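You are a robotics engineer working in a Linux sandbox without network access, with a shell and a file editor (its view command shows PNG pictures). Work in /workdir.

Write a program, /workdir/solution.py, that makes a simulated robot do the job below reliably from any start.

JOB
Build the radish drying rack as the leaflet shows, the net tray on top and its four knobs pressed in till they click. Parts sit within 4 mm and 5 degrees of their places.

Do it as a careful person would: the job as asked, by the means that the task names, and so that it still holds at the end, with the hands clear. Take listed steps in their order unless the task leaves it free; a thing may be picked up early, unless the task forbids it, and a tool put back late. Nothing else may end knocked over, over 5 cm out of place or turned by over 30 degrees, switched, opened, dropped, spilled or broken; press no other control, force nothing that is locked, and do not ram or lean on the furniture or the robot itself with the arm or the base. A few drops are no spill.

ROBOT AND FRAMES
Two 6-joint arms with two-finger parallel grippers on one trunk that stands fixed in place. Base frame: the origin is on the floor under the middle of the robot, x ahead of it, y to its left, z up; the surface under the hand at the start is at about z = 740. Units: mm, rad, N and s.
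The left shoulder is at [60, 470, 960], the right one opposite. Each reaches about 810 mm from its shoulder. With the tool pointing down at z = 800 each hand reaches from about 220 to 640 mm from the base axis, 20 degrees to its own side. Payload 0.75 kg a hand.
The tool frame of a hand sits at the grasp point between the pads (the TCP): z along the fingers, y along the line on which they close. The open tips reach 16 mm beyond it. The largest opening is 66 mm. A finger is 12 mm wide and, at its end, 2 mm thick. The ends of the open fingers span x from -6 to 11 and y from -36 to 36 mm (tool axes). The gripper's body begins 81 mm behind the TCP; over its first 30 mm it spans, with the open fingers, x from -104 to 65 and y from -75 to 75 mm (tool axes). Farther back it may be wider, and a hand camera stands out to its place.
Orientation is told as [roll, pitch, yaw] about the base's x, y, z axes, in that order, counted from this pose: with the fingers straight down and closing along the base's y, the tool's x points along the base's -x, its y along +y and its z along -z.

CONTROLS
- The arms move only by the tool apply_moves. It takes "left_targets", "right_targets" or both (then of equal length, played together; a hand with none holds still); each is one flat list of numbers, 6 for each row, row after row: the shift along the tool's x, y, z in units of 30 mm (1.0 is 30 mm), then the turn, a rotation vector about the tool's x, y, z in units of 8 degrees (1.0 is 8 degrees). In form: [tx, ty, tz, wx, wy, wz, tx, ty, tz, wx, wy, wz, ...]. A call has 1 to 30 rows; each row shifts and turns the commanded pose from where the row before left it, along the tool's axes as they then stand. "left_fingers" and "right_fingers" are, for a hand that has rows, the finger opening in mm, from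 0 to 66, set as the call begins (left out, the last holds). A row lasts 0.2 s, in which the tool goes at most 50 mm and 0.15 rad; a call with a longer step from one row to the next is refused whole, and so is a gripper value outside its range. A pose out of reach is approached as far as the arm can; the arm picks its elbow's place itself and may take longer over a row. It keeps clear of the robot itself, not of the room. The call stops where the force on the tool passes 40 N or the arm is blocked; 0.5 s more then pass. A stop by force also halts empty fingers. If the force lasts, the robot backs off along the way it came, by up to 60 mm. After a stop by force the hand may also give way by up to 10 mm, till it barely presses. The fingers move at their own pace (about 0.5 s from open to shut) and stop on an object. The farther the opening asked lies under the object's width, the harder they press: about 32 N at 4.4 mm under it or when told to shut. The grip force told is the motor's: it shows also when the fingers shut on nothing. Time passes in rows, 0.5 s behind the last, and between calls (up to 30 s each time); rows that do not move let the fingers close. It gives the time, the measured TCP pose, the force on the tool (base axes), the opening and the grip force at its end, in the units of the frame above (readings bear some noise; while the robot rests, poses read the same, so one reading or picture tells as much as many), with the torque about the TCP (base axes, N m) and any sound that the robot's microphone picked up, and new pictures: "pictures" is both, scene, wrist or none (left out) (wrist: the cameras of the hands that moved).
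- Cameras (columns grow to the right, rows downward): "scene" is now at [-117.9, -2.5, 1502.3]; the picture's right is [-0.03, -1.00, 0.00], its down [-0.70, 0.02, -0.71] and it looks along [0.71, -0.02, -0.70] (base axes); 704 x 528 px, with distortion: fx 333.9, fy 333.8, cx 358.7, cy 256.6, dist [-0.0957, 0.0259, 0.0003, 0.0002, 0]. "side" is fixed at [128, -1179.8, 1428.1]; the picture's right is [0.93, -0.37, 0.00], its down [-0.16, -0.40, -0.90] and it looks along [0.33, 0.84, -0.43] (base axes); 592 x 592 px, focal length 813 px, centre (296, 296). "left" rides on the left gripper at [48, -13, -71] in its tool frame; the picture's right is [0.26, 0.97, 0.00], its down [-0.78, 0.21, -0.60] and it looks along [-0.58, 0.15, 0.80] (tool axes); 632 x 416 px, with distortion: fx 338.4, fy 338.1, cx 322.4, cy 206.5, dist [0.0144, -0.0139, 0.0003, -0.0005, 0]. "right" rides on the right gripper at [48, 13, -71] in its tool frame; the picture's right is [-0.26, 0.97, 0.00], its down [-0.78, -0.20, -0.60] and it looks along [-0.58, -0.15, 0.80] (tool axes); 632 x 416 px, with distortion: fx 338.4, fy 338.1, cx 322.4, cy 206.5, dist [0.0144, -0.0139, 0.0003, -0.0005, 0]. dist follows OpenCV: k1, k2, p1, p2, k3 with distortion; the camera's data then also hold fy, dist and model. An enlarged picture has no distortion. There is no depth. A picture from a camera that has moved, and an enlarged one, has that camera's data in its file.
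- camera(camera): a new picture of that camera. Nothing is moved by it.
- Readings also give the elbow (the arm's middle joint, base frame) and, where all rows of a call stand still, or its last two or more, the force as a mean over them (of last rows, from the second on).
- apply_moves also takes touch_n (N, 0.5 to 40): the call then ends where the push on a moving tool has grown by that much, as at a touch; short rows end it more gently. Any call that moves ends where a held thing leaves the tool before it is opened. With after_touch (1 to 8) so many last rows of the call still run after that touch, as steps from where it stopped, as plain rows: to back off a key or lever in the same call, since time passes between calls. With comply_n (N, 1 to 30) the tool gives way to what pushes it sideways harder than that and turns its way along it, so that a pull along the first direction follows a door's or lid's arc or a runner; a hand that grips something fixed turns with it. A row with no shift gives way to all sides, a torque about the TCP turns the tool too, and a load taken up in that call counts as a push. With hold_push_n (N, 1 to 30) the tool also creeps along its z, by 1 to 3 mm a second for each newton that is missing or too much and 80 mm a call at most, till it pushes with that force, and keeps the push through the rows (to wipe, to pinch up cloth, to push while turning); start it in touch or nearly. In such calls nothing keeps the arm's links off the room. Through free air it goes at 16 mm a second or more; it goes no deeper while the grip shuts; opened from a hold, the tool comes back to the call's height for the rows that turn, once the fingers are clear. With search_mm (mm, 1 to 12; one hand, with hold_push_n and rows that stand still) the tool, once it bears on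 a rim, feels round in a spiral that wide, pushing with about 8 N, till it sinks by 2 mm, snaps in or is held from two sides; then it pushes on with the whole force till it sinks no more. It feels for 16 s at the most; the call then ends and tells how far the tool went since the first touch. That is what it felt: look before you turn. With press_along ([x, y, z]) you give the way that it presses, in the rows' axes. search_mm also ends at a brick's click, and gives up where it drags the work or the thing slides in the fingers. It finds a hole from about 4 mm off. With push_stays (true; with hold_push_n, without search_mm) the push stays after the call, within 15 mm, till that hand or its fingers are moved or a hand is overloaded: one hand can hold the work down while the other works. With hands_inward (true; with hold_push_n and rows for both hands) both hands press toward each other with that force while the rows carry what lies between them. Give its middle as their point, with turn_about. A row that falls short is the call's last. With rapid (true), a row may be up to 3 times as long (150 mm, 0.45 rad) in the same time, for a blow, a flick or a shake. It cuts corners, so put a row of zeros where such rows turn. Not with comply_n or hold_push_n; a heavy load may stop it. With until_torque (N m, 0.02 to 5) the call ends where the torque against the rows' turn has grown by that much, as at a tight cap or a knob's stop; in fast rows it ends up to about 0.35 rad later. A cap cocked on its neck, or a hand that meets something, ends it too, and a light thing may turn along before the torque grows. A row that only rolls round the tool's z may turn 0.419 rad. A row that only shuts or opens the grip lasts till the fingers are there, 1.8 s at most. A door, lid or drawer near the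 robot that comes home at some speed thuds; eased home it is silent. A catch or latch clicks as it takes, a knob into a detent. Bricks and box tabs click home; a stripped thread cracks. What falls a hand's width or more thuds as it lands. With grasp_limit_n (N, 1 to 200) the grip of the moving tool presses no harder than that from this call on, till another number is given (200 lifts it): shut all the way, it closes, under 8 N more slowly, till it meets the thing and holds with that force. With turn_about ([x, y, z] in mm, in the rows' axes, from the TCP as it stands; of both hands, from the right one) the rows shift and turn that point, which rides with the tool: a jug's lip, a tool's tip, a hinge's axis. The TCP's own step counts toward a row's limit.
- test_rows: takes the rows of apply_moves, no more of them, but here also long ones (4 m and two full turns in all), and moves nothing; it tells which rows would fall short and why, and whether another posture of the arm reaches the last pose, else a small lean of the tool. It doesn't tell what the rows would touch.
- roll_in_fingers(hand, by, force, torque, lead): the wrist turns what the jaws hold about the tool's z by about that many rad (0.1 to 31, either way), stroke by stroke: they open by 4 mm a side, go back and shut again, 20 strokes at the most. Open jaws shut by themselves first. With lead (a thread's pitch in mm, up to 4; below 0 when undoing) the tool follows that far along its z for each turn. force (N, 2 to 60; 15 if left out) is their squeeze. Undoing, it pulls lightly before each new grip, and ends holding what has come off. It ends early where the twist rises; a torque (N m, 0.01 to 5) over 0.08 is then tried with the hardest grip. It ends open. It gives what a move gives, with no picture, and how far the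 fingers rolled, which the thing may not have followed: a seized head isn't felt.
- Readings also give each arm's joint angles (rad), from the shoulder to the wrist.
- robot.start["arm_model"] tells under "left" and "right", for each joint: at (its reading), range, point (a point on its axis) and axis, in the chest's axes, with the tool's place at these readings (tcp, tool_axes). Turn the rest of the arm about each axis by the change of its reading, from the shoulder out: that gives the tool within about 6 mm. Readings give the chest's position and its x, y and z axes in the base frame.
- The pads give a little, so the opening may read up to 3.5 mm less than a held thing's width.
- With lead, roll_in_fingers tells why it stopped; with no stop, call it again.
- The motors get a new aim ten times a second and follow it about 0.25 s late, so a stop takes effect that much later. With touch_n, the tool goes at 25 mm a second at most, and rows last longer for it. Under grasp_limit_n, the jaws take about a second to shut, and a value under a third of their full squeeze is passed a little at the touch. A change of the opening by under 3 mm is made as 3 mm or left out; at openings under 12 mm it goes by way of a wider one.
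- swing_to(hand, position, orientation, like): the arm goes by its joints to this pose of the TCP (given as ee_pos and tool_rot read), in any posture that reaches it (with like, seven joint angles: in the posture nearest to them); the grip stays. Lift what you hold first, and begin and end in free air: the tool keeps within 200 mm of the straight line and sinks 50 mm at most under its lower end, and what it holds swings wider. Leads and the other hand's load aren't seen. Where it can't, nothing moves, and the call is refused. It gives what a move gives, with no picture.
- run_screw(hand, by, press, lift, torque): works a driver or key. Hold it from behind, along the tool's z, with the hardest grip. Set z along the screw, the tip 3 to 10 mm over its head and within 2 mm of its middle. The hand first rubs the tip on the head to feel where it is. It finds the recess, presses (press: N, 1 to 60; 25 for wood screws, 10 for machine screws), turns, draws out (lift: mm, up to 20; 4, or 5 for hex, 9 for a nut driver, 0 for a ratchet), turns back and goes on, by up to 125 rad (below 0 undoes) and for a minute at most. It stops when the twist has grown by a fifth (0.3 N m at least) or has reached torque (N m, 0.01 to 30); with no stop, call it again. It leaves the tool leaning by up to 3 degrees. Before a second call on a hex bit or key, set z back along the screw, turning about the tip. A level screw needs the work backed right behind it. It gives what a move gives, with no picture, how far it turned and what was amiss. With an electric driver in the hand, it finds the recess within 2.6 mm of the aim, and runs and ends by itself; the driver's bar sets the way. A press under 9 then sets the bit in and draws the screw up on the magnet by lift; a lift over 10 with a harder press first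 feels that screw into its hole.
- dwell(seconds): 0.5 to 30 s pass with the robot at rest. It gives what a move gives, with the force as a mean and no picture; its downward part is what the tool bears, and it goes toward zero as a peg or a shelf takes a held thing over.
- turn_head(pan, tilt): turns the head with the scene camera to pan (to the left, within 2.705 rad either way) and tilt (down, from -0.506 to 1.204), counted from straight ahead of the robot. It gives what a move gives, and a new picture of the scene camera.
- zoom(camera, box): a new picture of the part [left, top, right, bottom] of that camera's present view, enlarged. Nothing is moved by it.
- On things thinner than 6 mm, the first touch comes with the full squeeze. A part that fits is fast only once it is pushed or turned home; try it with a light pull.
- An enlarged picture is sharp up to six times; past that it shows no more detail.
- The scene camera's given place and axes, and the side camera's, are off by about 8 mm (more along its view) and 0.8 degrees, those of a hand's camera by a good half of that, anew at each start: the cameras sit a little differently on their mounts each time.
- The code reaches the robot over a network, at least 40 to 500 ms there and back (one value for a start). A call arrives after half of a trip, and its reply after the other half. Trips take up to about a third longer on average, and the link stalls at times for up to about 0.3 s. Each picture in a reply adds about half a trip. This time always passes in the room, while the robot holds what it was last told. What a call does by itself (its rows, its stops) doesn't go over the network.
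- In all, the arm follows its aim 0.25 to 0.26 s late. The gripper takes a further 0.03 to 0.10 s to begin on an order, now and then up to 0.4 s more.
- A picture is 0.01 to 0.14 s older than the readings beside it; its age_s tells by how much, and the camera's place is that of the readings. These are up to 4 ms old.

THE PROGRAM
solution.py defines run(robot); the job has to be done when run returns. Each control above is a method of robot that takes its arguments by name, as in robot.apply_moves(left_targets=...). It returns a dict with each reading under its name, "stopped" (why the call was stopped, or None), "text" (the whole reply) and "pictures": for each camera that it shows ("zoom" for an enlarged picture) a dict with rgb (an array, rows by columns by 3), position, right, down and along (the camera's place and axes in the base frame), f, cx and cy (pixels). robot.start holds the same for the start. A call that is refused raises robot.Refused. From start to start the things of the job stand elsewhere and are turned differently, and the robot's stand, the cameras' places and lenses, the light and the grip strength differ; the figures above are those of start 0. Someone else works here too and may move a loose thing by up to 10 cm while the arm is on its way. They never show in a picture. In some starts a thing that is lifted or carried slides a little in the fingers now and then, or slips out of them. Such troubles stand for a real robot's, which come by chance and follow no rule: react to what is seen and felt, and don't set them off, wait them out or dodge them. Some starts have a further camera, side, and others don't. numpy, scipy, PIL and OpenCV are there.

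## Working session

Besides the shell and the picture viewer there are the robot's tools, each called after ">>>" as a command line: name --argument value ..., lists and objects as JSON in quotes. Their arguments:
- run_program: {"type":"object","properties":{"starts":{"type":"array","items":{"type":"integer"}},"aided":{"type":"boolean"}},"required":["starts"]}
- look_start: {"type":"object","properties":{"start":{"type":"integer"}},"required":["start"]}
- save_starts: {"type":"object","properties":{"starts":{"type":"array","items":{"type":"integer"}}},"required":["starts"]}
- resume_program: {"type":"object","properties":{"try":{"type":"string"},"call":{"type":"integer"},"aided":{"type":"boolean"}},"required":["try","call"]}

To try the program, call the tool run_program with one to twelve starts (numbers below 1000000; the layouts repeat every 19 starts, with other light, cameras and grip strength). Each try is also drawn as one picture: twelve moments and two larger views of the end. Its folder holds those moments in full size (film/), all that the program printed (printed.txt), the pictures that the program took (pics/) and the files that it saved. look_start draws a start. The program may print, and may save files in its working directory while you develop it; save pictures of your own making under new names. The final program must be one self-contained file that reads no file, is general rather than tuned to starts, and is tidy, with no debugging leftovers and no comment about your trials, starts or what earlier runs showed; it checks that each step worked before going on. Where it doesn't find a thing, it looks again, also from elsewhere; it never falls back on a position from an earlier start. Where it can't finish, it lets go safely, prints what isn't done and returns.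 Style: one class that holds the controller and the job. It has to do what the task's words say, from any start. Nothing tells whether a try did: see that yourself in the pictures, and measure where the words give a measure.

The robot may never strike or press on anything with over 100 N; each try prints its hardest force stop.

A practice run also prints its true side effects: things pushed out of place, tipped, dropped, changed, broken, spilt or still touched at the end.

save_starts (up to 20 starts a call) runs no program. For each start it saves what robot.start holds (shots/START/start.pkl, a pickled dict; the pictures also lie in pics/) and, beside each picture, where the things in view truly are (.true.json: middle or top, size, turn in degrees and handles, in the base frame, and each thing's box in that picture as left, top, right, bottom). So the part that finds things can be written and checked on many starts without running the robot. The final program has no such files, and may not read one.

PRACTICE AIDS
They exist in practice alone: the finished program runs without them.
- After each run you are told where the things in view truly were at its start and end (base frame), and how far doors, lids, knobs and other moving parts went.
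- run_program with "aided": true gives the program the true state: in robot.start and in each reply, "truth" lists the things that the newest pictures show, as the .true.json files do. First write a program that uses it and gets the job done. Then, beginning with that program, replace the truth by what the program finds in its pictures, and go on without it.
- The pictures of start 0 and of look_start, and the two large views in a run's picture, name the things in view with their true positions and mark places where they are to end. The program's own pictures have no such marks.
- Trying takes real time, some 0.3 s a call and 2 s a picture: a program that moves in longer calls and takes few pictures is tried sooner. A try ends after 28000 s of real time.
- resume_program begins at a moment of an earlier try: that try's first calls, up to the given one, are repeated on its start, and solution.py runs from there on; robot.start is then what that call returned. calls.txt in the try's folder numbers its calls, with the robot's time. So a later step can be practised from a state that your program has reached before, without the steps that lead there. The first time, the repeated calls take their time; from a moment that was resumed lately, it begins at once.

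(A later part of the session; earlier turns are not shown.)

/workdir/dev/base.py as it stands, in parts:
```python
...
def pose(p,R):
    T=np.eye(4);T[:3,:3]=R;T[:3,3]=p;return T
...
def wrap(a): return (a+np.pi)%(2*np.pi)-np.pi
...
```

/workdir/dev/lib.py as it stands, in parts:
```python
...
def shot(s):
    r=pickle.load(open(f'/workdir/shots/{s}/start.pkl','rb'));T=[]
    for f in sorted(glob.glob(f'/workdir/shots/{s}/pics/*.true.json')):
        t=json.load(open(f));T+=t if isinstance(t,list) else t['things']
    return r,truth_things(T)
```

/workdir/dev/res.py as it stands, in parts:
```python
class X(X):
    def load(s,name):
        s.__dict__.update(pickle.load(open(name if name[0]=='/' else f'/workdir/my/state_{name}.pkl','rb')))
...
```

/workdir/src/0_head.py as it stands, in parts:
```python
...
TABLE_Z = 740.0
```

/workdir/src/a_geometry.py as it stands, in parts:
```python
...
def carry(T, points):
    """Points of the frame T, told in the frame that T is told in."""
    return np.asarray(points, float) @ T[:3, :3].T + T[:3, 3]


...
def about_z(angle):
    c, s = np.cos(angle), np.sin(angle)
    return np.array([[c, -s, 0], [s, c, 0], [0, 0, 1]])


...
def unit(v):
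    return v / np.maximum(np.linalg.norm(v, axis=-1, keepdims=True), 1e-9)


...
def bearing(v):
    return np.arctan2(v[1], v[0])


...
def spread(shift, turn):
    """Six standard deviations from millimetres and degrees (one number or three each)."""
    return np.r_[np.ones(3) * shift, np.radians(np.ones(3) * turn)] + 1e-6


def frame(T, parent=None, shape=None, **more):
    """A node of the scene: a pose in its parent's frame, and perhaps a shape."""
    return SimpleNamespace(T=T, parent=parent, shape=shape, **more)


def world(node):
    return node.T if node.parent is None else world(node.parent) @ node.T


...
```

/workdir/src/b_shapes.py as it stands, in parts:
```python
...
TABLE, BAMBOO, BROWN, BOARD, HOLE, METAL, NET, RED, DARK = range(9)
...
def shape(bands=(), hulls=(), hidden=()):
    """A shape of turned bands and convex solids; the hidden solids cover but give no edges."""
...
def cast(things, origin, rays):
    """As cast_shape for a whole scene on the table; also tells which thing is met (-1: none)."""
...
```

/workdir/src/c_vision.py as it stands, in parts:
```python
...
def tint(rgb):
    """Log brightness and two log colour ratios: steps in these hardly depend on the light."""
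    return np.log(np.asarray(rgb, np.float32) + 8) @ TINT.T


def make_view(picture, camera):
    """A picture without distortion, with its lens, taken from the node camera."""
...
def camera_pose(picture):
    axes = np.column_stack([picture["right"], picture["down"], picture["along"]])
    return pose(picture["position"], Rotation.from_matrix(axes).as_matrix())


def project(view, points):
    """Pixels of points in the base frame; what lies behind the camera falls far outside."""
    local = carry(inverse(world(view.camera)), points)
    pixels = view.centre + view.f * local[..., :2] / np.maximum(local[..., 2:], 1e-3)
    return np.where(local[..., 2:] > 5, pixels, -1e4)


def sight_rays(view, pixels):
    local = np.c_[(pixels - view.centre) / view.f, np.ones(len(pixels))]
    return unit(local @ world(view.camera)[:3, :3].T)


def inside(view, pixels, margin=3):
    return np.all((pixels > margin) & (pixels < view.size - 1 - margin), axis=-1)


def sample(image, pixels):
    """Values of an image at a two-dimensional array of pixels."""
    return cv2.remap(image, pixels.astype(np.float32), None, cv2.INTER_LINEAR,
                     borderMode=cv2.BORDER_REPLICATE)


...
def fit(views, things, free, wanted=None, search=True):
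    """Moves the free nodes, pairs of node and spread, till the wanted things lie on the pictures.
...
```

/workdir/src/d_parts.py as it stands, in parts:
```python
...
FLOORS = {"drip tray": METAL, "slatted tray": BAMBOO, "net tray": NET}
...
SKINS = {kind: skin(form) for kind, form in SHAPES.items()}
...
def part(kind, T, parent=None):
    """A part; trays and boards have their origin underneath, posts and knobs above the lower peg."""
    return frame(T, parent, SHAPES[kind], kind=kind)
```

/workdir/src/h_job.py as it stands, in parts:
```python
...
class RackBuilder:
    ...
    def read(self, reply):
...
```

```bash
cd /workdir && cat > src/dd_search.py <<'E'
# ---------------------------------------------------------------- finding the parts

CELL = 4.0
PLAN = np.stack(np.meshgrid(np.arange(170, 960, CELL), np.arange(-800, 801, CELL), indexing="ij"), -1)
MIDDLE = (np.abs(PLAN[..., 0] - 520) < 240) & (np.abs(PLAN[..., 1]) < 520)
LOOKS = np.array([(0, 0, 0), (-0.1, 0.35, 0.5), (-0.25, 0.46, 0.42), (-0.3, 0.42, 0.28), (-0.6, 0.5, 0.45),
                  (0.05, 0.17, 0.12), (-0.15, -0.41, 0.46), (-0.25, 1.0, 0.16), (-0.55, 0.17, 0.12)], np.float32)
LOOK_SPREAD = np.array([0.25, 0.11, 0.1], np.float32)


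def plan_pixels(view, height):
    """Where the cells of the plan, at a height above the table, lie in a view."""
    return project(view, np.dstack([PLAN, np.full(PLAN.shape[:2], TABLE_Z + height)]))


def balance(view):
    """Gives a view of the whole table the tints of its pixels, told against the table's own."""
    looks = tint(cv2.GaussianBlur(view.rgb, (0, 0), 1.0))
    view.looks = looks - np.median(sample(looks, plan_pixels(view, 0))[MIDDLE], axis=0)


def material_plan(view, height):
    """For each cell of the plan, the share in which it looks like each material."""
    pixels = plan_pixels(view, height)
    gaps = (((sample(view.looks, pixels)[:, :, None] - LOOKS) / LOOK_SPREAD) ** 2).sum(-1)
    shares = np.exp((gaps.min(-1, keepdims=True) - gaps) / 2)
    return shares / shares.sum(-1, keepdims=True) * inside(view, pixels)[..., None]


def covered(view, things, height):
    """The cells of the plan that these things cover in the view."""
    rays = sight_rays(view, plan_pixels(view, height).reshape(-1, 2))
    return (cast(things, world(view.camera)[:3, 3], rays)[3] >= 0).reshape(PLAN.shape[:2])


def grown(mask, by):
    return cv2.distanceTransform((~mask).astype(np.uint8), cv2.DIST_L2, 3) * CELL <= by


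def best_outline(layers, height):
    """Lays a pattern of rectangular bands, each (plan, outer and inner half sizes), on the plan: (score, pose)."""
    cells = np.stack(np.meshgrid(*[CELL * np.arange(-46, 47)] * 2, indexing="ij"), -1)
    best = (-np.inf, None)
    for angle in np.radians(np.arange(-90, 90, 5)):
        local, score = np.abs(cells @ about_z(angle)[:2, :2]), 0
        for plan, outer, inner in layers:
            band = (np.all(local < outer, -1) & ~np.all(local < inner, -1)).astype(np.float32)
            score = score + cv2.filter2D(plan.astype(np.float32), -1, band / band.sum(), borderType=cv2.BORDER_CONSTANT)
        place = PLAN.reshape(-1, 2)[score.argmax()]
        best = max(best, (score.max(), pose((*place, TABLE_Z + height), about_z(angle))), key=lambda b: b[0])
    return best


def seek_tray(view, kind, height, things):
    """The likeliest pose for a tray that stands at a height, apart from these things: (score, pose)."""
    plan = material_plan(view, height + 22) * ~covered(view, things, height + 22)[..., None]
    wood = plan[..., [BAMBOO, BROWN]].sum(-1)
    floor = plan[..., {METAL: [METAL, DARK], BAMBOO: [BAMBOO, BROWN, BOARD, HOLE], NET: [NET]}[FLOORS[kind]]].sum(-1)
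    return best_outline([(wood, (115, 73), (105, 63)), (floor, (92, 50), 0), (-0.4 * wood, (148, 106), (138, 96))], height)


def seek_board(view, things):
    plan = material_plan(view, 16) * ~covered(view, things, 16)[..., None]
    wood = plan[..., [BOARD, BROWN, HOLE]].sum(-1) + 0.5 * plan[..., BAMBOO]
    return best_outline([(wood, (142, 19), 0), (-0.6 * wood, (168, 46), (156, 34))], 0)


def blobs(view, things, materials, least):
    """Patches of these materials that no known thing accounts for: where each one's middle meets what lies below."""
    mask = material_plan(view, 10)[..., materials].sum(-1) > 0.6
    count, _, stats, centres = cv2.connectedComponentsWithStats((mask & ~grown(covered(view, things, 10), 4)).astype(np.uint8))
    eye = world(view.camera)[:3, 3]
    return [unit(np.r_[PLAN[0, 0] + CELL * centres[k, ::-1], TABLE_Z + 10] - eye) for k in range(1, count)
            if least < stats[k, cv2.CC_STAT_AREA] * CELL ** 2 < 8 * least]


def likeliest(view, things, guesses):
    """Of guesses at one thing, None among them for its absence, the one that makes the scene most like the view."""
    corners = np.concatenate([project(view, carry(world(g), SKINS[g.kind])) for g in guesses if g is not None])
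    pixels = np.mgrid[tuple(slice(a, b, 1.5) for a, b in zip(corners.min(0), corners.max(0)))].reshape(2, -1).T
    eye, rays = world(view.camera)[:3, 3], sight_rays(view, pixels)
    seen = sample(view.looks, pixels[None])[0]
    depth, behind, _, _ = cast(things, eye, rays)
    misses = []
    for guess in guesses:
        reach, material, _, owner = cast([] if guess is None else [guess], eye, rays)
        material = np.where((owner == 0) & (reach < depth + 3), material, behind)
        misses.append(np.minimum((((seen - LOOKS[material]) / LOOK_SPREAD) ** 2).sum(1), 16).sum())
    return guesses[int(np.argmin(misses))]
E
cat > my/s1.py <<'E'
import sys;sys.path.insert(0,'/workdir/dev')
from lib import *
for s in range(19):
    r,things=shot(s);p=r['pictures']['scene'];head=frame(camera_pose(p));v=make_view(p,head)
    g,l=fit([v],things,[(head,spread(6,.7))])
    v.rgb=cv2.resize(v.rgb,None,fx=3,fy=3,interpolation=cv2.INTER_CUBIC).clip(0,255);v.f*=3;v.centre=(v.centre+.5)*3-.5;v.size=v.size*3
    t0=time.time();balance(v);known=[];out=[]
    def err(k,T):
        t=min([t for t in things if t.kind==k],key=lambda t:np.linalg.norm(t.T[:3,3]-T[:3,3]));return f'{np.linalg.norm(t.T[:3,3]-T[:3,3]):.0f}mm/{np.degrees(wrap(2*(bearing(t.T[:,0])-bearing(T[:,0])))/2):.0f}'
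    for k in ('net tray','drip tray','slatted tray'):
        sc,T=seek_tray(v,k,0,known);out.append(f'{sc:.2f} {err(k,T)}');known.append(part(k,T))
    for k in range(3):
        sc,T=seek_board(v,known);out.append(f'{sc:.2f} {err("board",T)}');known.append(part('board',T))
    print(s,*out,len(blobs(v,known[:-1],[RED],150)),f'{time.time()-t0:.1f}s',sep=' | ')
E
python my/s1.py
```

```text
0 | 1.59 6mm/-2 | 1.15 4mm/0 | 1.66 6mm/-1 | 0.65 525mm/-82 | 0.64 727mm/8 | 0.63 499mm/13 | 4 | 2.8s
1 | 1.91 3mm/-2 | 1.61 6mm/-2 | 1.88 4mm/1 | 0.78 267mm/-90 | 0.77 366mm/-90 | 0.77 539mm/0 | 4 | 2.8s
2 | 1.86 1mm/-3 | 1.67 5mm/0 | 1.83 3mm/1 | 0.77 5mm/-1 | 0.74 4mm/-1 | 0.72 620mm/-21 | 4 | 2.7s
3 | 1.91 2mm/-2 | 1.57 3mm/1 | 1.87 3mm/-1 | 0.83 6mm/-1 | 0.75 7mm/-3 | 0.62 593mm/27 | 5 | 2.5s
4 | 1.90 4mm/0 | 1.54 2mm/-2 | 1.84 6mm/0 | 0.87 363mm/88 | 0.83 429mm/85 | 0.78 302mm/85 | 4 | 2.6s
5 | 1.76 4mm/-1 | 1.65 4mm/-2 | 1.77 5mm/-3 | 0.71 8mm/-1 | 0.70 2mm/-3 | 0.65 575mm/29 | 4 | 2.6s
6 | 1.83 7mm/2 | 1.43 6mm/1 | 1.80 5mm/0 | 0.88 402mm/87 | 0.79 392mm/-79 | 0.71 569mm/-24 | 4 | 2.6s
7 | 1.63 6mm/0 | 1.57 5mm/2 | 1.73 2mm/-3 | 0.80 6mm/0 | 0.71 3mm/-0 | 0.69 561mm/25 | 3 | 2.4s
8 | 1.88 4mm/-1 | 1.70 5mm/-2 | 1.30 7mm/-2 | 0.79 6mm/-1 | 0.78 5mm/1 | 0.66 623mm/46 | 4 | 2.6s
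9 | 1.83 1mm/2 | 1.73 7mm/-2 | 1.84 7mm/0 | 0.81 5mm/0 | 0.80 3mm/-3 | 0.64 592mm/30 | 4 | 2.6s
10 | 1.89 4mm/2 | 1.71 5mm/-2 | 1.87 3mm/-1 | 0.83 4mm/1 | 0.73 9mm/-0 | 0.71 511mm/6 | 4 | 2.4s
11 | 1.88 5mm/2 | 1.51 3mm/0 | 1.56 6mm/0 | 0.77 4mm/0 | 0.65 2mm/0 | 0.64 614mm/-10 | 4 | 2.6s
12 | 1.88 4mm/-2 | 1.66 8mm/0 | 1.80 1mm/-3 | 0.80 7mm/-1 | 0.73 5mm/-0 | 0.67 558mm/-21 | 3 | 2.6s
13 | 1.84 5mm/0 | 1.58 5mm/1 | 1.79 1mm/1 | 0.82 5mm/-3 | 0.81 5mm/0 | 0.69 326mm/87 | 5 | 2.5s
14 | 1.68 6mm/2 | 1.27 7mm/-1 | 1.72 2mm/-1 | 0.73 576mm/25 | 0.62 440mm/-90 | 0.59 533mm/-1 | 4 | 2.6s
15 | 1.77 4mm/1 | 1.30 4mm/1 | 1.72 4mm/-1 | 0.78 546mm/-4 | 0.71 7mm/1 | 0.63 538mm/-85 | 4 | 2.4s
16 | 1.85 5mm/-2 | 1.59 5mm/0 | 1.78 7mm/0 | 0.66 4mm/0 | 0.58 576mm/43 | 0.57 699mm/18 | 3 | 2.4s
17 | 1.79 4mm/-1 | 1.54 5mm/1 | 1.60 4mm/-1 | 0.76 4mm/1 | 0.65 6mm/1 | 0.63 535mm/16 | 4 | 2.7s
18 | 1.77 7mm/-1 | 1.51 6mm/0 | 1.12 550mm/13 | 0.79 6mm/0 | 0.66 641mm/0 | 0.63 528mm/7 | 4 | 2.6s
```

```bash
cd /workdir && python - <<'E'
s=open('src/dd_search.py').read()
s=s.replace('''    """Gives a view of the whole table the tints of its pixels, told against the table's own."""
    looks = tint(cv2.GaussianBlur(view.rgb, (0, 0), 1.0))
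    view.looks = looks - np.median(sample(looks, plan_pixels(view, 0))[MIDDLE], axis=0)
''','''    """Adds to a view of the whole table its tints, told against the table's, and the table's cells: bare and all."""
    looks = tint(cv2.GaussianBlur(view.rgb, (0, 0), 1.0))
    view.looks = looks - np.median(sample(looks, plan_pixels(view, 0))[MIDDLE], axis=0)
    view.table = np.ones(MIDDLE.shape, np.uint8)
    view.bare = material_plan(view, 0)[..., TABLE] > 0.5
    _, patches = cv2.connectedComponents(cv2.morphologyEx(view.bare.astype(np.uint8), cv2.MORPH_OPEN, np.ones((5, 5))))
    top = np.isin(patches, patches[MIDDLE]) & (patches > 0)
    view.table = cv2.fillConvexPoly(0 * view.table, cv2.convexHull(np.argwhere(top)[:, ::-1].astype(np.int32)), 1)
''')
s=s.replace("* inside(view, pixels)[..., None]","* (inside(view, pixels) * view.table)[..., None]")
s=s.replace("[(wood, (142, 19), 0), (-0.6 * wood, (168, 46), (156, 34))]","[(wood, (142, 19), 0), (0.5 * (plan[..., TABLE] - wood), (168, 46), (156, 34))]")
open('src/dd_search.py','w').write(s)
E
python my/s1.py
```

```text
0 | 1.59 6mm/-2 | 1.15 4mm/0 | 1.66 6mm/-1 | 0.91 62mm/-2 | 0.79 8mm/-2 | 0.50 280mm/-87 | 4 | 2.7s
1 | 1.91 3mm/-2 | 1.61 6mm/-2 | 1.88 4mm/1 | 0.98 4mm/0 | 0.98 52mm/0 | 0.49 211mm/-85 | 4 | 2.6s
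2 | 1.86 1mm/-3 | 1.67 5mm/0 | 1.83 3mm/1 | 1.14 5mm/-1 | 1.05 4mm/-1 | 0.50 216mm/-56 | 4 | 2.6s
3 | 1.91 2mm/-2 | 1.57 3mm/1 | 1.87 3mm/-1 | 1.22 6mm/-1 | 1.11 7mm/-3 | 0.51 126mm/-8 | 4 | 2.8s
4 | 1.90 4mm/0 | 1.54 2mm/-2 | 1.84 6mm/0 | 1.13 6mm/0 | 0.94 44mm/-2 | 0.48 290mm/85 | 4 | 2.6s
5 | 1.76 4mm/-1 | 1.65 4mm/-2 | 1.77 5mm/-3 | 1.13 8mm/-1 | 1.12 2mm/-3 | 0.51 226mm/72 | 4 | 2.8s
6 | 1.83 7mm/2 | 1.43 6mm/1 | 1.80 5mm/0 | 1.08 8mm/2 | 0.96 2mm/1 | 0.49 332mm/87 | 4 | 2.7s
7 | 1.63 6mm/0 | 1.57 5mm/2 | 1.73 2mm/-3 | 1.21 6mm/0 | 1.14 6mm/-0 | 0.49 261mm/-90 | 3 | 2.6s
8 | 1.88 4mm/-1 | 1.70 5mm/-2 | 1.30 7mm/-2 | 1.20 5mm/1 | 1.19 6mm/-1 | 0.48 104mm/-4 | 4 | 2.7s
9 | 1.83 1mm/2 | 1.73 7mm/-2 | 1.84 7mm/0 | 1.23 5mm/0 | 1.22 3mm/-3 | 0.50 236mm/72 | 4 | 2.8s
10 | 1.89 4mm/2 | 1.71 5mm/-2 | 1.87 3mm/-1 | 1.23 4mm/1 | 1.14 9mm/-0 | 0.49 485mm/6 | 4 | 2.8s
11 | 1.88 5mm/2 | 1.51 3mm/0 | 1.56 6mm/0 | 1.18 4mm/0 | 1.08 2mm/0 | 0.53 49mm/5 | 4 | 2.9s
12 | 1.88 4mm/-2 | 1.66 8mm/0 | 1.80 1mm/-3 | 1.20 7mm/-1 | 1.13 5mm/-0 | 0.49 54mm/-6 | 3 | 2.7s
13 | 1.84 5mm/0 | 1.58 5mm/1 | 1.79 1mm/1 | 1.23 6mm/-3 | 1.21 5mm/0 | 0.51 220mm/65 | 4 | 2.7s
14 | 1.68 6mm/2 | 1.27 7mm/-1 | 1.72 2mm/-1 | 0.95 6mm/-1 | 0.87 6mm/0 | 0.51 138mm/-1 | 4 | 2.9s
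15 | 1.77 4mm/1 | 1.30 4mm/1 | 1.72 4mm/-1 | 1.14 7mm/1 | 0.89 11mm/0 | 0.50 43mm/6 | 4 | 2.8s
16 | 1.85 5mm/-2 | 1.59 5mm/0 | 1.78 7mm/0 | 1.06 4mm/0 | 0.96 5mm/-2 | 0.57 137mm/-5 | 3 | 3.0s
17 | 1.79 4mm/-1 | 1.54 5mm/1 | 1.60 4mm/-1 | 1.12 8mm/1 | 0.97 6mm/1 | 0.49 252mm/-79 | 4 | 2.9s
18 | 1.77 7mm/-1 | 1.51 6mm/0 | 0.80 92mm/-72 | 1.08 6mm/0 | 0.96 79mm/2 | 0.49 318mm/0 | 4 | 2.6s
```

```bash
cd /workdir && python - <<'E'
import pickle
L=pickle.load(open('runs/020_start2/log.pkl','rb'))
for l in L:
    if 'heard' in l[2]['text']: print([ (k,v) for k,v in l[2].items() if k not in('truth','text','pictures') and not k.startswith(('left','right'))]);print(l[2]['text'][-420:])
E
```

```text
[('stopped', None), ('t', 628.9), ('chest position', [-0.2, -0.0, 960.0]), ('chest axes', [[1.0, 0.0, 0.0002], [0.0, 1.0, 0.0], [-0.0002, 0.0, 1.0]]), ('head pan, tilt', [0.002, 0.848]), ('heard', 'snap')]
1, 0.1, -0.2]
right_torque: [0.01, -0.02, -0.02]
right_gripper_width: 28.4
right_gripper_force: 0.1
right_joint angles: [-0.599, -0.209, 0.0, 1.799, 0.037, 1.463, -0.126]
right_elbow: [57.0, -468.0, 1266.0]
left joints allow a turn about the tool's z of: [2.793, -3.142]
chest position: [-0.2, -0.0, 960.0]
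chest axes: [[1.0, 0.0, 0.0002], [0.0, 1.0, 0.0], [-0.0002, 0.0, 1.0]]
head pan, tilt: [0.002, 0.848]
heard: snap
```

```bash
cd /workdir && ls && wc -l src/*.py dev/*.py && cat src/0_head.py src/a_geometry.py src/b_shapes.py
```

```text
all.txt
build.py
dev
my
pics
runs
shots
solution.py
src
start0
   18 src/0_head.py
   96 src/a_geometry.py
  125 src/b_shapes.py
  227 src/c_vision.py
   62 src/d_parts.py
   94 src/dd_search.py
  145 src/e_arms.py
   67 src/f_room.py
   72 src/g_plans.py
  154 src/h_job.py
   78 dev/base.py
   29 dev/dbg.py
  115 dev/e1.py
   20 dev/e2.py
   11 dev/e3.py
   23 dev/e4.py
   38 dev/e5.py
   10 dev/hist.py
   17 dev/j1.py
   15 dev/j2.py
   12 dev/j3.py
    7 dev/j4.py
   15 dev/ld.py
   39 dev/lib.py
   12 dev/raw.py
    8 dev/res.py
   21 dev/snap.py
   13 dev/t1.py
   19 dev/t2.py
   32 dev/t3.py
   42 dev/t4.py
   30 dev/t5.py
   29 dev/t6.py
   24 dev/t7.py
   25 dev/t8.py
   85 dev/vis.py
 1829 total
"""Builds the radish drying rack: drip tray, posts, slatted tray, posts, net tray, knobs.

The parts are found by fitting their shapes to the edges in the pictures. Lengths are in mm,
angles in rad unless a name or a note says degrees.
"""

import itertools
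from types import SimpleNamespace

import cv2
import numpy as np
from scipy.optimize import least_squares
from scipy.spatial import ConvexHull
from scipy.spatial.transform import Rotation

TABLE_Z = 740.0


# ---------------------------------------------------------------- poses

UP = np.array([0.0, 0.0, 1.0])
TOOL_DOWN = np.diag([-1.0, 1.0, -1.0])


def pose(place=(0, 0, 0), turn=None):
    """A 4 x 4 pose from a place and a rotation matrix."""
    T = np.eye(4)
    T[:3, 3] = place
    if turn is not None:
        T[:3, :3] = turn
    return T


def inverse(T):
    return pose(-T[:3, :3].T @ T[:3, 3], T[:3, :3].T)


def carry(T, points):
    """Points of the frame T, told in the frame that T is told in."""
    return np.asarray(points, float) @ T[:3, :3].T + T[:3, 3]


def rotation(vector):
    return cv2.Rodrigues(np.asarray(vector, float))[0]


def rotation_vector(R):
    return Rotation.from_matrix(R).as_rotvec()


def about_z(angle):
    c, s = np.cos(angle), np.sin(angle)
    return np.array([[c, -s, 0], [s, c, 0], [0, 0, 1]])


def about_y(angle):
    c, s = np.cos(angle), np.sin(angle)
    return np.array([[c, 0, s], [0, 1, 0], [-s, 0, c]])


def twist(step):
    """The pose for a shift and a rotation vector."""
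    return pose(step[:3], rotation(step[3:]))


def untwist(T):
    return np.r_[T[:3, 3], rotation_vector(T[:3, :3])]


def shifted(T, by):
    return pose(T[:3, 3] + by, T[:3, :3])


def unit(v):
    return v / np.maximum(np.linalg.norm(v, axis=-1, keepdims=True), 1e-9)


def wrap(angle):
    return (angle + np.pi) % (2 * np.pi) - np.pi


def bearing(v):
    return np.arctan2(v[1], v[0])


def angle_between(a, b):
    """In degrees."""
    return np.degrees(np.arccos(np.clip(unit(a) @ unit(b), -1, 1)))


def spread(shift, turn):
    """Six standard deviations from millimetres and degrees (one number or three each)."""
    return np.r_[np.ones(3) * shift, np.radians(np.ones(3) * turn)] + 1e-6


def frame(T, parent=None, shape=None, **more):
    """A node of the scene: a pose in its parent's frame, and perhaps a shape."""
    return SimpleNamespace(T=T, parent=parent, shape=shape, **more)


def world(node):
    return node.T if node.parent is None else world(node.parent) @ node.T


def lineage(node):
    return [] if node is None else [node] + lineage(node.parent)


def attach(node, parent):
    """Hangs a node on another parent without moving it."""
    T = world(node)
    node.parent, node.T = parent, T if parent is None else inverse(world(parent)) @ T


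# ---------------------------------------------------------------- shapes

TABLE, BAMBOO, BROWN, BOARD, HOLE, METAL, NET, RED, DARK = range(9)
COLOURS = np.array([(95, 118, 135), (175, 140, 85), (135, 90, 60), (88, 60, 48), (42, 24, 14),
                    (160, 160, 158), (55, 115, 70), (155, 40, 35), (36, 36, 36)], float)


def lathe(profile, x=0.0, y=0.0):
    """Bands of a turned solid; the profile's (radius, z, material) run upward along its outside."""
    return [(x, y, r0, z0, r1, z1, m) for (r0, z0, m), (r1, z1, _) in zip(profile, profile[1:])]


def hull(corners, material):
    """A convex solid: its face planes, its edges and its material."""
    corners = np.array(corners, float)
    solid = ConvexHull(corners)
    planes, edges = solid.equations, []
    for face, neighbours in enumerate(solid.neighbors):
        for k, other in enumerate(neighbours):
            if other > face and planes[face, :3] @ planes[other, :3] < 0.99:
                edges.append(corners[np.delete(solid.simplices[face], k)])
    return np.unique(planes.round(6), axis=0), np.array(edges), material


def block(xs, ys, zs, material):
    return hull(list(itertools.product(xs, ys, zs)), material)


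def shape(bands=(), hulls=(), hidden=()):
    """A shape of turned bands and convex solids; the hidden solids cover but give no edges."""
    bands = np.array(bands, float).reshape(-1, 7)
    rings = np.unique(np.r_[bands[:, :4], bands[:, [0, 1, 4, 5]]], axis=0)
    rings = rings[rings[:, 2] > 0]
    solids = list(hulls) + list(hidden)
    rim = np.c_[rings[:, 2], rings[:, 2], 0 * rings[:, 2]]
    extent = np.concatenate([rings[:, [0, 1, 3]] - rim, rings[:, [0, 1, 3]] + rim]
                            + [edges.reshape(-1, 3) for _, edges, _ in solids])
    lines = np.concatenate([np.zeros((0, 2, 3))] + [edges for _, edges, _ in hulls])
    return SimpleNamespace(bands=bands, rings=rings, lines=lines, solids=solids,
                           low=extent.min(0), high=extent.max(0))


def cast_shape(form, origin, rays):
    """Distance, material and normal where unit rays from origin first meet a shape."""
    count = len(rays)
    reach, material, normal = np.full(count, np.inf), np.zeros(count, int), np.zeros((count, 3))
    every = np.arange(count)

    def take(t, m, n):
        nearer = t < reach
        reach[nearer], material[nearer], normal[nearer] = t[nearer], m[nearer], n[nearer]

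    if len(form.bands):
        x, y, r0, z0, r1, z1, kind = form.bands.T
        ox, oy, oz = origin[0] - x, origin[1] - y, origin[2] - z0
        dx, dy, dz = rays[:, :1], rays[:, 1:2], rays[:, 2:]
        flat = z0 == z1
        slope = (r1 - r0) / np.where(flat, 1, z1 - z0)
        radius = r0 + slope * oz
        a = dx * dx + dy * dy - (slope * dz) ** 2
        b = ox * dx + oy * dy - radius * slope * dz
        root = np.sqrt(b * b - a * (ox * ox + oy * oy - radius ** 2))
        t = np.where(flat, -oz / dz, (-b - np.sign(z1 - z0) * root) / a)
        px, py = ox + t * dx, oy + t * dy
        r = np.hypot(px, py)
        share = np.where(flat, (r - r0) / (r1 - r0), (oz + t * dz) / (z1 - z0))
        t = np.where((t > 0) & (share >= 0) & (share <= 1), t, np.inf)
        k = t.argmin(1)
        out = (z1 - z0)[k] / r[every, k]
        take(t[every, k], kind[k].astype(int),
             unit(np.c_[px[every, k] * out, py[every, k] * out, (r0 - r1)[k]]))
    for planes, _, kind in form.solids:
        rate = rays @ planes[:, :3].T
        t = -(planes[:, :3] @ origin + planes[:, 3]) / rate
        entries = np.where(rate < 0, t, -np.inf)
        k = entries.argmax(1)
        entry = entries[every, k]
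        hit = (entry > 0) & (entry < np.where(rate > 0, t, np.inf).min(1))
        take(np.where(hit, entry, np.inf), np.full(count, kind), planes[k, :3])
    return reach, material, normal


def cast(things, origin, rays):
    """As cast_shape for a whole scene on the table; also tells which thing is met (-1: none)."""
    with np.errstate(all="ignore"):
        reach = np.where(rays[:, 2] < 0, (TABLE_Z - 3 - origin[2]) / rays[:, 2], 1e6)
        material, normal = np.full(len(rays), TABLE), np.tile(UP, (len(rays), 1))
        owner = np.full(len(rays), -1)
        for number, thing in enumerate(things):
            T, form = world(thing), thing.shape
            start, local = carry(inverse(T), origin), rays @ T[:3, :3]
            a, b = (form.low - 0.1 - start) / local, (form.high + 0.1 - start) / local
            near = np.flatnonzero(np.maximum(np.minimum(a, b).max(1), 0) < np.maximum(a, b).min(1))
            if len(near):
                t, m, n = cast_shape(form, start, local[near])
                nearer = t < np.where(owner[near] < 0, np.inf, reach[near])
                k = near[nearer]
                reach[k], material[k], owner[k] = t[nearer], m[nearer], number
                normal[k] = n[nearer] @ T[:3, :3].T
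    return reach, material, normal, owner


def outline(form, eye, pitch):
    """Points and tangents along a shape's edges and silhouettes, pitch radians apart for the eye."""
    x, y, r0, z0, r1, z1, _ = form.bands[form.bands[:, 3] < form.bands[:, 5]].T
    ex, ey = eye[0] - x, eye[1] - y
    cosine = (r0 + (r1 - r0) / (z1 - z0) * (eye[2] - z0)) / np.maximum(np.hypot(ex, ey), 1e-6)
    lines = [form.lines]
    for side in (1, -1):
        phi = np.arctan2(ey, ex) + side * np.arccos(np.clip(cosine, -1, 1))
        ends = [np.c_[x + r * np.cos(phi), y + r * np.sin(phi), z] for r, z in ((r0, z0), (r1, z1))]
        lines.append(np.stack(ends, 1)[np.abs(cosine) < 1])
    points, tangents = [np.zeros((0, 3))], [np.zeros((0, 3))]
    for a, b in np.concatenate(lines):
        count = int(round(np.linalg.norm(b - a) / (pitch * np.linalg.norm((a + b) / 2 - eye))))
        points.append(a + np.outer((np.arange(count) + 0.5) / max(count, 1), b - a))
        tangents.append(np.tile(unit(b - a), (count, 1)))
    for x, y, r, z in form.rings:
        count = max(6, int(3 * np.pi * r / (pitch * np.linalg.norm(eye - (x, y, z)))))
        phi = (np.arange(count) + 0.3) * 2 * np.pi / count
        points.append(np.c_[x + r * np.cos(phi), y + r * np.sin(phi), np.full(count, z)])
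        tangents.append(np.c_[-np.sin(phi), np.cos(phi), np.zeros(count)])
    return np.concatenate(points), np.concatenate(tangents)
```

```bash
cd /workdir && cat src/c_vision.py src/d_parts.py
```

```text
# ---------------------------------------------------------------- pictures

TINT = np.array([[1 / 6, 1 / 6, 1 / 6], [1, -1, 0], [0, 1, -1]], np.float32)


def tint(rgb):
    """Log brightness and two log colour ratios: steps in these hardly depend on the light."""
    return np.log(np.asarray(rgb, np.float32) + 8) @ TINT.T


def make_view(picture, camera):
    """A picture without distortion, with its lens, taken from the node camera."""
    f, cx, cy = picture["f"], picture["cx"] - 0.5, picture["cy"] - 0.5
    rgb = np.ascontiguousarray(picture["rgb"])
    lens = np.array([[f, 0, cx], [0, f, cy], [0, 0, 1]])
    if picture.get("dist") is not None:
        raw = np.array([[f, 0, cx], [0, picture.get("fy", f), cy], [0, 0, 1]])
        rgb = cv2.undistort(rgb, raw, np.asarray(picture["dist"], float), None, lens)
    rgb = cv2.GaussianBlur(rgb.astype(np.float32), (0, 0), 0.6)
    return SimpleNamespace(rgb=rgb, f=f, centre=np.array([cx, cy]), camera=camera,
                           size=np.array(rgb.shape[1::-1]))


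def camera_pose(picture):
    axes = np.column_stack([picture["right"], picture["down"], picture["along"]])
    return pose(picture["position"], Rotation.from_matrix(axes).as_matrix())


def project(view, points):
    """Pixels of points in the base frame; what lies behind the camera falls far outside."""
    local = carry(inverse(world(view.camera)), points)
    pixels = view.centre + view.f * local[..., :2] / np.maximum(local[..., 2:], 1e-3)
    return np.where(local[..., 2:] > 5, pixels, -1e4)


def sight_rays(view, pixels):
    local = np.c_[(pixels - view.centre) / view.f, np.ones(len(pixels))]
    return unit(local @ world(view.camera)[:3, :3].T)


def inside(view, pixels, margin=3):
    return np.all((pixels > margin) & (pixels < view.size - 1 - margin), axis=-1)


def sample(image, pixels):
    """Values of an image at a two-dimensional array of pixels."""
    return cv2.remap(image, pixels.astype(np.float32), None, cv2.INTER_LINEAR,
                     borderMode=cv2.BORDER_REPLICATE)


def visible_edges(view, things, wanted, pitch=6):
    """For each wanted thing, the edge points that should show in a view and the step across each."""
    eye = world(view.camera)[:3, 3]
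    found = []
    for thing in wanted:
        T = world(thing)
        points, tangents = outline(thing.shape, carry(inverse(T), eye), pitch / view.f)
        pixels = project(view, carry(T, points))
        keep = inside(view, pixels)
        if keep.any():
            along = unit(project(view, carry(T, (points + 0.1 * tangents)[keep])) - pixels[keep])
            found.append((thing, points[keep], pixels[keep], along[:, ::-1] * (1, -1),
                          np.linalg.norm(carry(T, points[keep]) - eye, axis=1)))
    if not found:
        return []
    pixels, across, distance = (np.concatenate([f[k] for f in found]) for k in (2, 3, 4))
    clear = cast(things, eye, sight_rays(view, pixels))[0] > distance - 1.0
    sides = np.concatenate([pixels[clear] + k * across[clear] for k in (-1.6, 1.6, -0.4, 0.4)])
    _, material, normal, _ = cast(things, eye, sight_rays(view, sides))
    looks = tint(COLOURS[material] * (0.62 + 0.38 * normal[:, 2:].clip(0, 1))).reshape(4, -1, 3)
    steps = np.zeros((len(pixels), 3), np.float32)
    step = looks[1] - looks[0]
    alone = np.linalg.norm(looks[3] - looks[2] - step, axis=1) < 0.1 + 0.25 * np.linalg.norm(step, axis=1)
    plain = (material.reshape(4, -1)[0] == BAMBOO) & (material.reshape(4, -1)[1] == BAMBOO)
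    steps[clear] = step * (alone & ~plain)[:, None]
    groups, first = [], 0
    for thing, points, _, normals, _ in found:
        step = steps[first:first + len(points)]
        first += len(points)
        keep = np.linalg.norm(step, axis=1) > 0.16
        if keep.any():
            groups.append(SimpleNamespace(view=view, thing=thing, points=points[keep],
                                          across=normals[keep], step=step[keep]))
    return groups


def edge_pixels(group):
    return project(group.view, carry(world(group.thing), group.points))


def find_edges(group, reach):
    """Looks across each edge for its step, up to reach pixels off; sets where, and how surely."""
    pixels, count = edge_pixels(group), len(group.points)
    offsets = np.arange(-reach - 3, reach + 4)
    along = group.across[:, None, ::-1] * (1, -1)
    line = pixels[:, None] + offsets[:, None] * group.across[:, None]
    profile = sum(sample(group.view.rgb, line + k * along) for k in (-1.5, 0, 1.5)) / 3
    looks, size = tint(profile), np.linalg.norm(group.step, axis=1)[:, None]
    change = (looks[:, 4:] + looks[:, 3:-1] - looks[:, 1:-3] - looks[:, :-4]) / 2
    match = np.einsum("nsc,nc->ns", change, group.step) / size
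    score = match * (match / np.maximum(np.linalg.norm(change, axis=2), 1e-6)).clip(0) ** 2 / size
    peak = (score[:, 1:-1] >= score[:, :-2]) & (score[:, 1:-1] >= score[:, 2:])
    score = np.minimum(score[:, 1:-1] * peak, 0.7) / 0.7
    best = (score * (1 - 0.5 * np.abs(offsets[3:-3]) / (reach + 1))).argmax(1)
    every = np.arange(count)
    window = profile[every[:, None], best[:, None] + np.arange(7)]
    slope = np.einsum("nsc,nc->ns", np.diff(window, axis=1), window[:, 5] - window[:, 1])
    slope = (slope - 0.3 * slope[:, 1:5].max(1, keepdims=True)).clip(0) * (0, 1, 1, 1, 1, 0)
    offset = offsets[best + 3] + slope @ (np.arange(6) - 2.5) / np.maximum(slope.sum(1), 1e-6)
    group.found = pixels + offset[:, None] * group.across
    group.weight = np.where(score[every, best] > 0.25, score[every, best], 0) * inside(group.view, group.found)


def edge_motion(group, nodes):
    """How the edge pixels move with a small twist of each node: points x 2 x 6 per node."""
    camera = world(group.view.camera)
    points = carry(world(group.thing), group.points)
    x, y, z = carry(inverse(camera), points).T
    lens = np.stack([np.c_[1 / z, 0 * z, -x / z ** 2], np.c_[0 * z, 1 / z, -y / z ** 2]], 1)
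    lens = group.view.f * lens @ camera[:3, :3].T
    motion = np.zeros((len(points), 2, 6 * len(nodes)))
    for k, node in enumerate(nodes):
        sign = (any(node is n for n in lineage(group.thing))
                - any(node is n for n in lineage(group.view.camera)))
        if sign:
            T = world(node)
            shift = sign * lens @ T[:3, :3]
            motion[:, :, 6 * k:6 * k + 3] = shift
            motion[:, :, 6 * k + 3:6 * k + 6] = np.cross(carry(inverse(T), points)[:, None], shift)
    return motion


def edge_gaps(group):
    return np.einsum("nc,nc->n", group.found - edge_pixels(group), group.across)


def likely_steps(groups, nodes, sigma, count=3):
    """Searches the nodes' doubt for the twists that lay the most edges on steps in the pictures."""
    skip = max(1, sum(len(g.points) for g in groups) // 250)
    motion = np.concatenate([edge_motion(g, nodes)[::skip] for g in groups]) * sigma
    _, strength, ways = np.linalg.svd(motion.reshape(-1, len(sigma)), full_matrices=False)
    strength = strength[:3] / np.sqrt(len(motion))
    if strength[0] < 2:
        return [np.zeros(len(sigma))]
    cell = max(2.5, (np.prod(np.maximum(5 * strength, 2.5)) / 6000) ** (1 / 3))
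    axes = [np.arange(-int(2.6 * s / cell), int(2.6 * s / cell) + 1) * cell / max(s, 1e-6) for s in strength]
    grid = np.array(list(itertools.product(*axes)))
    grid = grid[np.linalg.norm(grid, axis=1) < 3.0]
    shifts = np.einsum("nck,gk->ngc", motion @ ways[:3].T, grid)
    score, first, blurred = np.zeros(len(grid)), 0, {}
    for g in groups:
        if id(g.view) not in blurred:
            blurred[id(g.view)] = tint(cv2.GaussianBlur(g.view.rgb, (0, 0), cell / 2.5))
        pixels, step, across = edge_pixels(g)[::skip], g.step[::skip], g.across[::skip, None]
        at = pixels[:, None] + shifts[first:first + len(pixels)]
        first += len(pixels)
        change = (sample(blurred[id(g.view)], at + cell * across)
                  - sample(blurred[id(g.view)], at - cell * across))
        size = np.linalg.norm(step, axis=1)[:, None]
        match = np.einsum("ngc,nc->ng", change, step) / size
        score += ((match / np.maximum(0.6 * size, np.linalg.norm(change, axis=2))).clip(0) ** 2).sum(0)
    score *= 1 - 0.02 * (grid ** 2).sum(1)
    steps = []
    while len(steps) < count and score.max() > 0:
        best = score.argmax()
        steps.append(grid[best] @ ways[:3] * sigma)
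        apart = np.linalg.norm((grid - grid[best]) * strength, axis=1) > 3 * cell
        score = score * apart * (score > 0.75 * score[best])
    return steps or [np.zeros(len(sigma))]


def refine(groups, nodes, priors, sigma, reaches):
    """Draws the nodes' poses onto the edges found, with ever shorter reach."""
    information = np.eye(len(sigma))
    for reach in reaches:
        for group in groups:
            find_edges(group, reach)
        slopes = np.concatenate([np.einsum("nck,nc->nk", edge_motion(g, nodes), g.across) for g in groups])
        slopes *= sigma
        sure = np.concatenate([g.weight for g in groups])
        gaps = np.concatenate([edge_gaps(g) for g in groups])
        off = np.concatenate([untwist(inverse(prior) @ n.T) for n, prior in zip(nodes, priors)]) / sigma
        step = np.zeros(len(sigma))
        for scale in (0.6, 0.4, 0.3, 0.3):
            weight = sure / (1 + ((gaps - slopes @ step) / (scale * reach)) ** 2) ** 2 / (1 + reach / 2) ** 2
            information = slopes.T @ (weight[:, None] * slopes) + np.eye(len(sigma))
            step = np.linalg.solve(information, slopes.T @ (weight * gaps) - off)
        for k, node in enumerate(nodes):
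            node.T = node.T @ twist((step * sigma)[6 * k:6 * k + 6])
    return np.sqrt(np.diag(np.linalg.inv(information))) * sigma


def agreement(groups, thing=None):
    """The share of a thing's (or all) edge points that lie on edges found, and their number."""
    good = [(g.weight > 0) & (np.abs(edge_gaps(g)) < 1.3) for g in groups if thing is None or g.thing is thing]
    good = np.concatenate(good + [np.zeros(0, bool)])
    return (good.mean() if len(good) else 0.0), len(good)


def fit(views, things, free, wanted=None, search=True):
    """Moves the free nodes, pairs of node and spread, till the wanted things lie on the pictures.

    Gives the edges with what was found for them, and the doubt that is left for each node.
    """
    nodes, sigma = [node for node, _ in free], np.concatenate([s for _, s in free])
    priors = [node.T for node in nodes]

    def edges(pitch):
        return [g for v in views for g in visible_edges(v, things, things if wanted is None else wanted, pitch)]

    groups = edges(10)
    if not groups:
        return [], sigma.reshape(-1, 6)
    results = []
    for step in likely_steps(groups, nodes, sigma) if search else [0 * sigma]:
        for k, node in enumerate(nodes):
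            node.T = priors[k] @ twist(step[6 * k:6 * k + 6])
        refine(groups, nodes, priors, sigma, (10, 7, 4, 3))
        results.append((agreement(groups)[0], [node.T for node in nodes]))
    for node, T in zip(nodes, max(results, key=lambda result: result[0])[1]):
        node.T = T
    groups = edges(6)
    if not groups:
        return [], sigma.reshape(-1, 6)
    return groups, refine(groups, nodes, priors, sigma, (5, 3, 2, 2)).reshape(-1, 6)


# ---------------------------------------------------------------- the kit

TRAY_HEIGHT, POST_BODY, PEG = 32.0, 58.0, 12.0
WALL_TOP, FLOOR_TOP = 27.1, 7.7
POST_RADIUS, KNOB_RADIUS, KNOB_HEAD = 9.47, 11.65, 19.15
CORNERS = [np.array([x, y, TRAY_HEIGHT]) for x in (-110, 110) for y in (-68, 68)]
HOLES = [np.array([x, 0, 16.0]) for x in range(-120, 121, 48)]
FLOORS = {"drip tray": METAL, "slatted tray": BAMBOO, "net tray": NET}
LOWER_PEG = [(0, -11.8, BAMBOO), (4.7, -11.8, BAMBOO), (5.9, -10.6, BAMBOO)]


def tray_shape(floor):
    bush = [(0, 0, BROWN), (13.42, 0, BROWN), (13.42, 31.8, BROWN), (7.7, 31.8, BROWN),
            (6.15, 30.5, HOLE), (6.15, 18.8, HOLE), (0, 18.8, HOLE)]
    solids = [block((-101, 101), (y - 4, y + 4), (4.1, WALL_TOP), BAMBOO) for y in (-68, 68)]
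    solids += [block((x - 4, x + 4), (-59, 59), (4.1, WALL_TOP), BAMBOO) for x in (-110, 110)]
    if floor == BAMBOO:
        solids += [block((x - 5.9, x + 5.9), (-64, 64), (4.85, FLOOR_TOP), floor)
                   for x in 17.63 * np.arange(-5, 6)]
    else:
        solids.append(block((-106, 106), (-64, 64), (4, FLOOR_TOP), floor))
    return shape([band for x, y, _ in CORNERS for band in lathe(bush, x, y)], solids)


def post_shape():
    half = LOWER_PEG + [(5.9, 0, BAMBOO), (POST_RADIUS, 0, BAMBOO)]
    return shape(lathe(half + [(r, POST_BODY - z, m) for r, z, m in half[::-1]]))


def knob_shape():
    head = [(5.9, 0), (10.9, 0), (KNOB_RADIUS, 3.6), (KNOB_RADIUS, 14.15), (9.05, KNOB_HEAD), (0, KNOB_HEAD)]
    return shape(lathe(LOWER_PEG + [(r, z, RED) for r, z in head]))


def board_shape():
    holes = [band for x, _, z in HOLES for band in lathe([(6.43, z + 0.05, HOLE), (0, z + 0.05, HOLE)], x)]
    return shape(holes, [block((-142, 142), (-20, 20), (0, 16), BOARD)])


def skin(form, pitch=7.0):
    """Points spread over a shape's edges and round faces."""
    points = [np.linspace(a, b, int(np.linalg.norm(b - a) / pitch) + 2) for a, b in form.lines]
    for x, y, r0, z0, r1, z1, _ in form.bands:
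        for r, z in np.linspace((r0, z0), (r1, z1), int(abs(z1 - z0) / pitch) + 2):
            phi = np.linspace(0, 2 * np.pi, int(r) + 2)
            points.append(np.c_[x + r * np.cos(phi), y + r * np.sin(phi), np.full(len(phi), z)])
    points = np.concatenate(points)
    points = points[np.argsort(-points[:, 2], kind="stable")]
    return points[np.unique(np.round(points / 5), axis=0, return_index=True)[1]]


SHAPES = {kind: tray_shape(floor) for kind, floor in FLOORS.items()}
SHAPES.update({"post": post_shape(), "knob": knob_shape(), "board": board_shape()})
SKINS = {kind: skin(form) for kind, form in SHAPES.items()}
BOXES = {kind: block(*zip(form.low, form.high), DARK) for kind, form in SHAPES.items()}


def part(kind, T, parent=None):
    """A part; trays and boards have their origin underneath, posts and knobs above the lower peg."""
    return frame(T, parent, SHAPES[kind], kind=kind)
```

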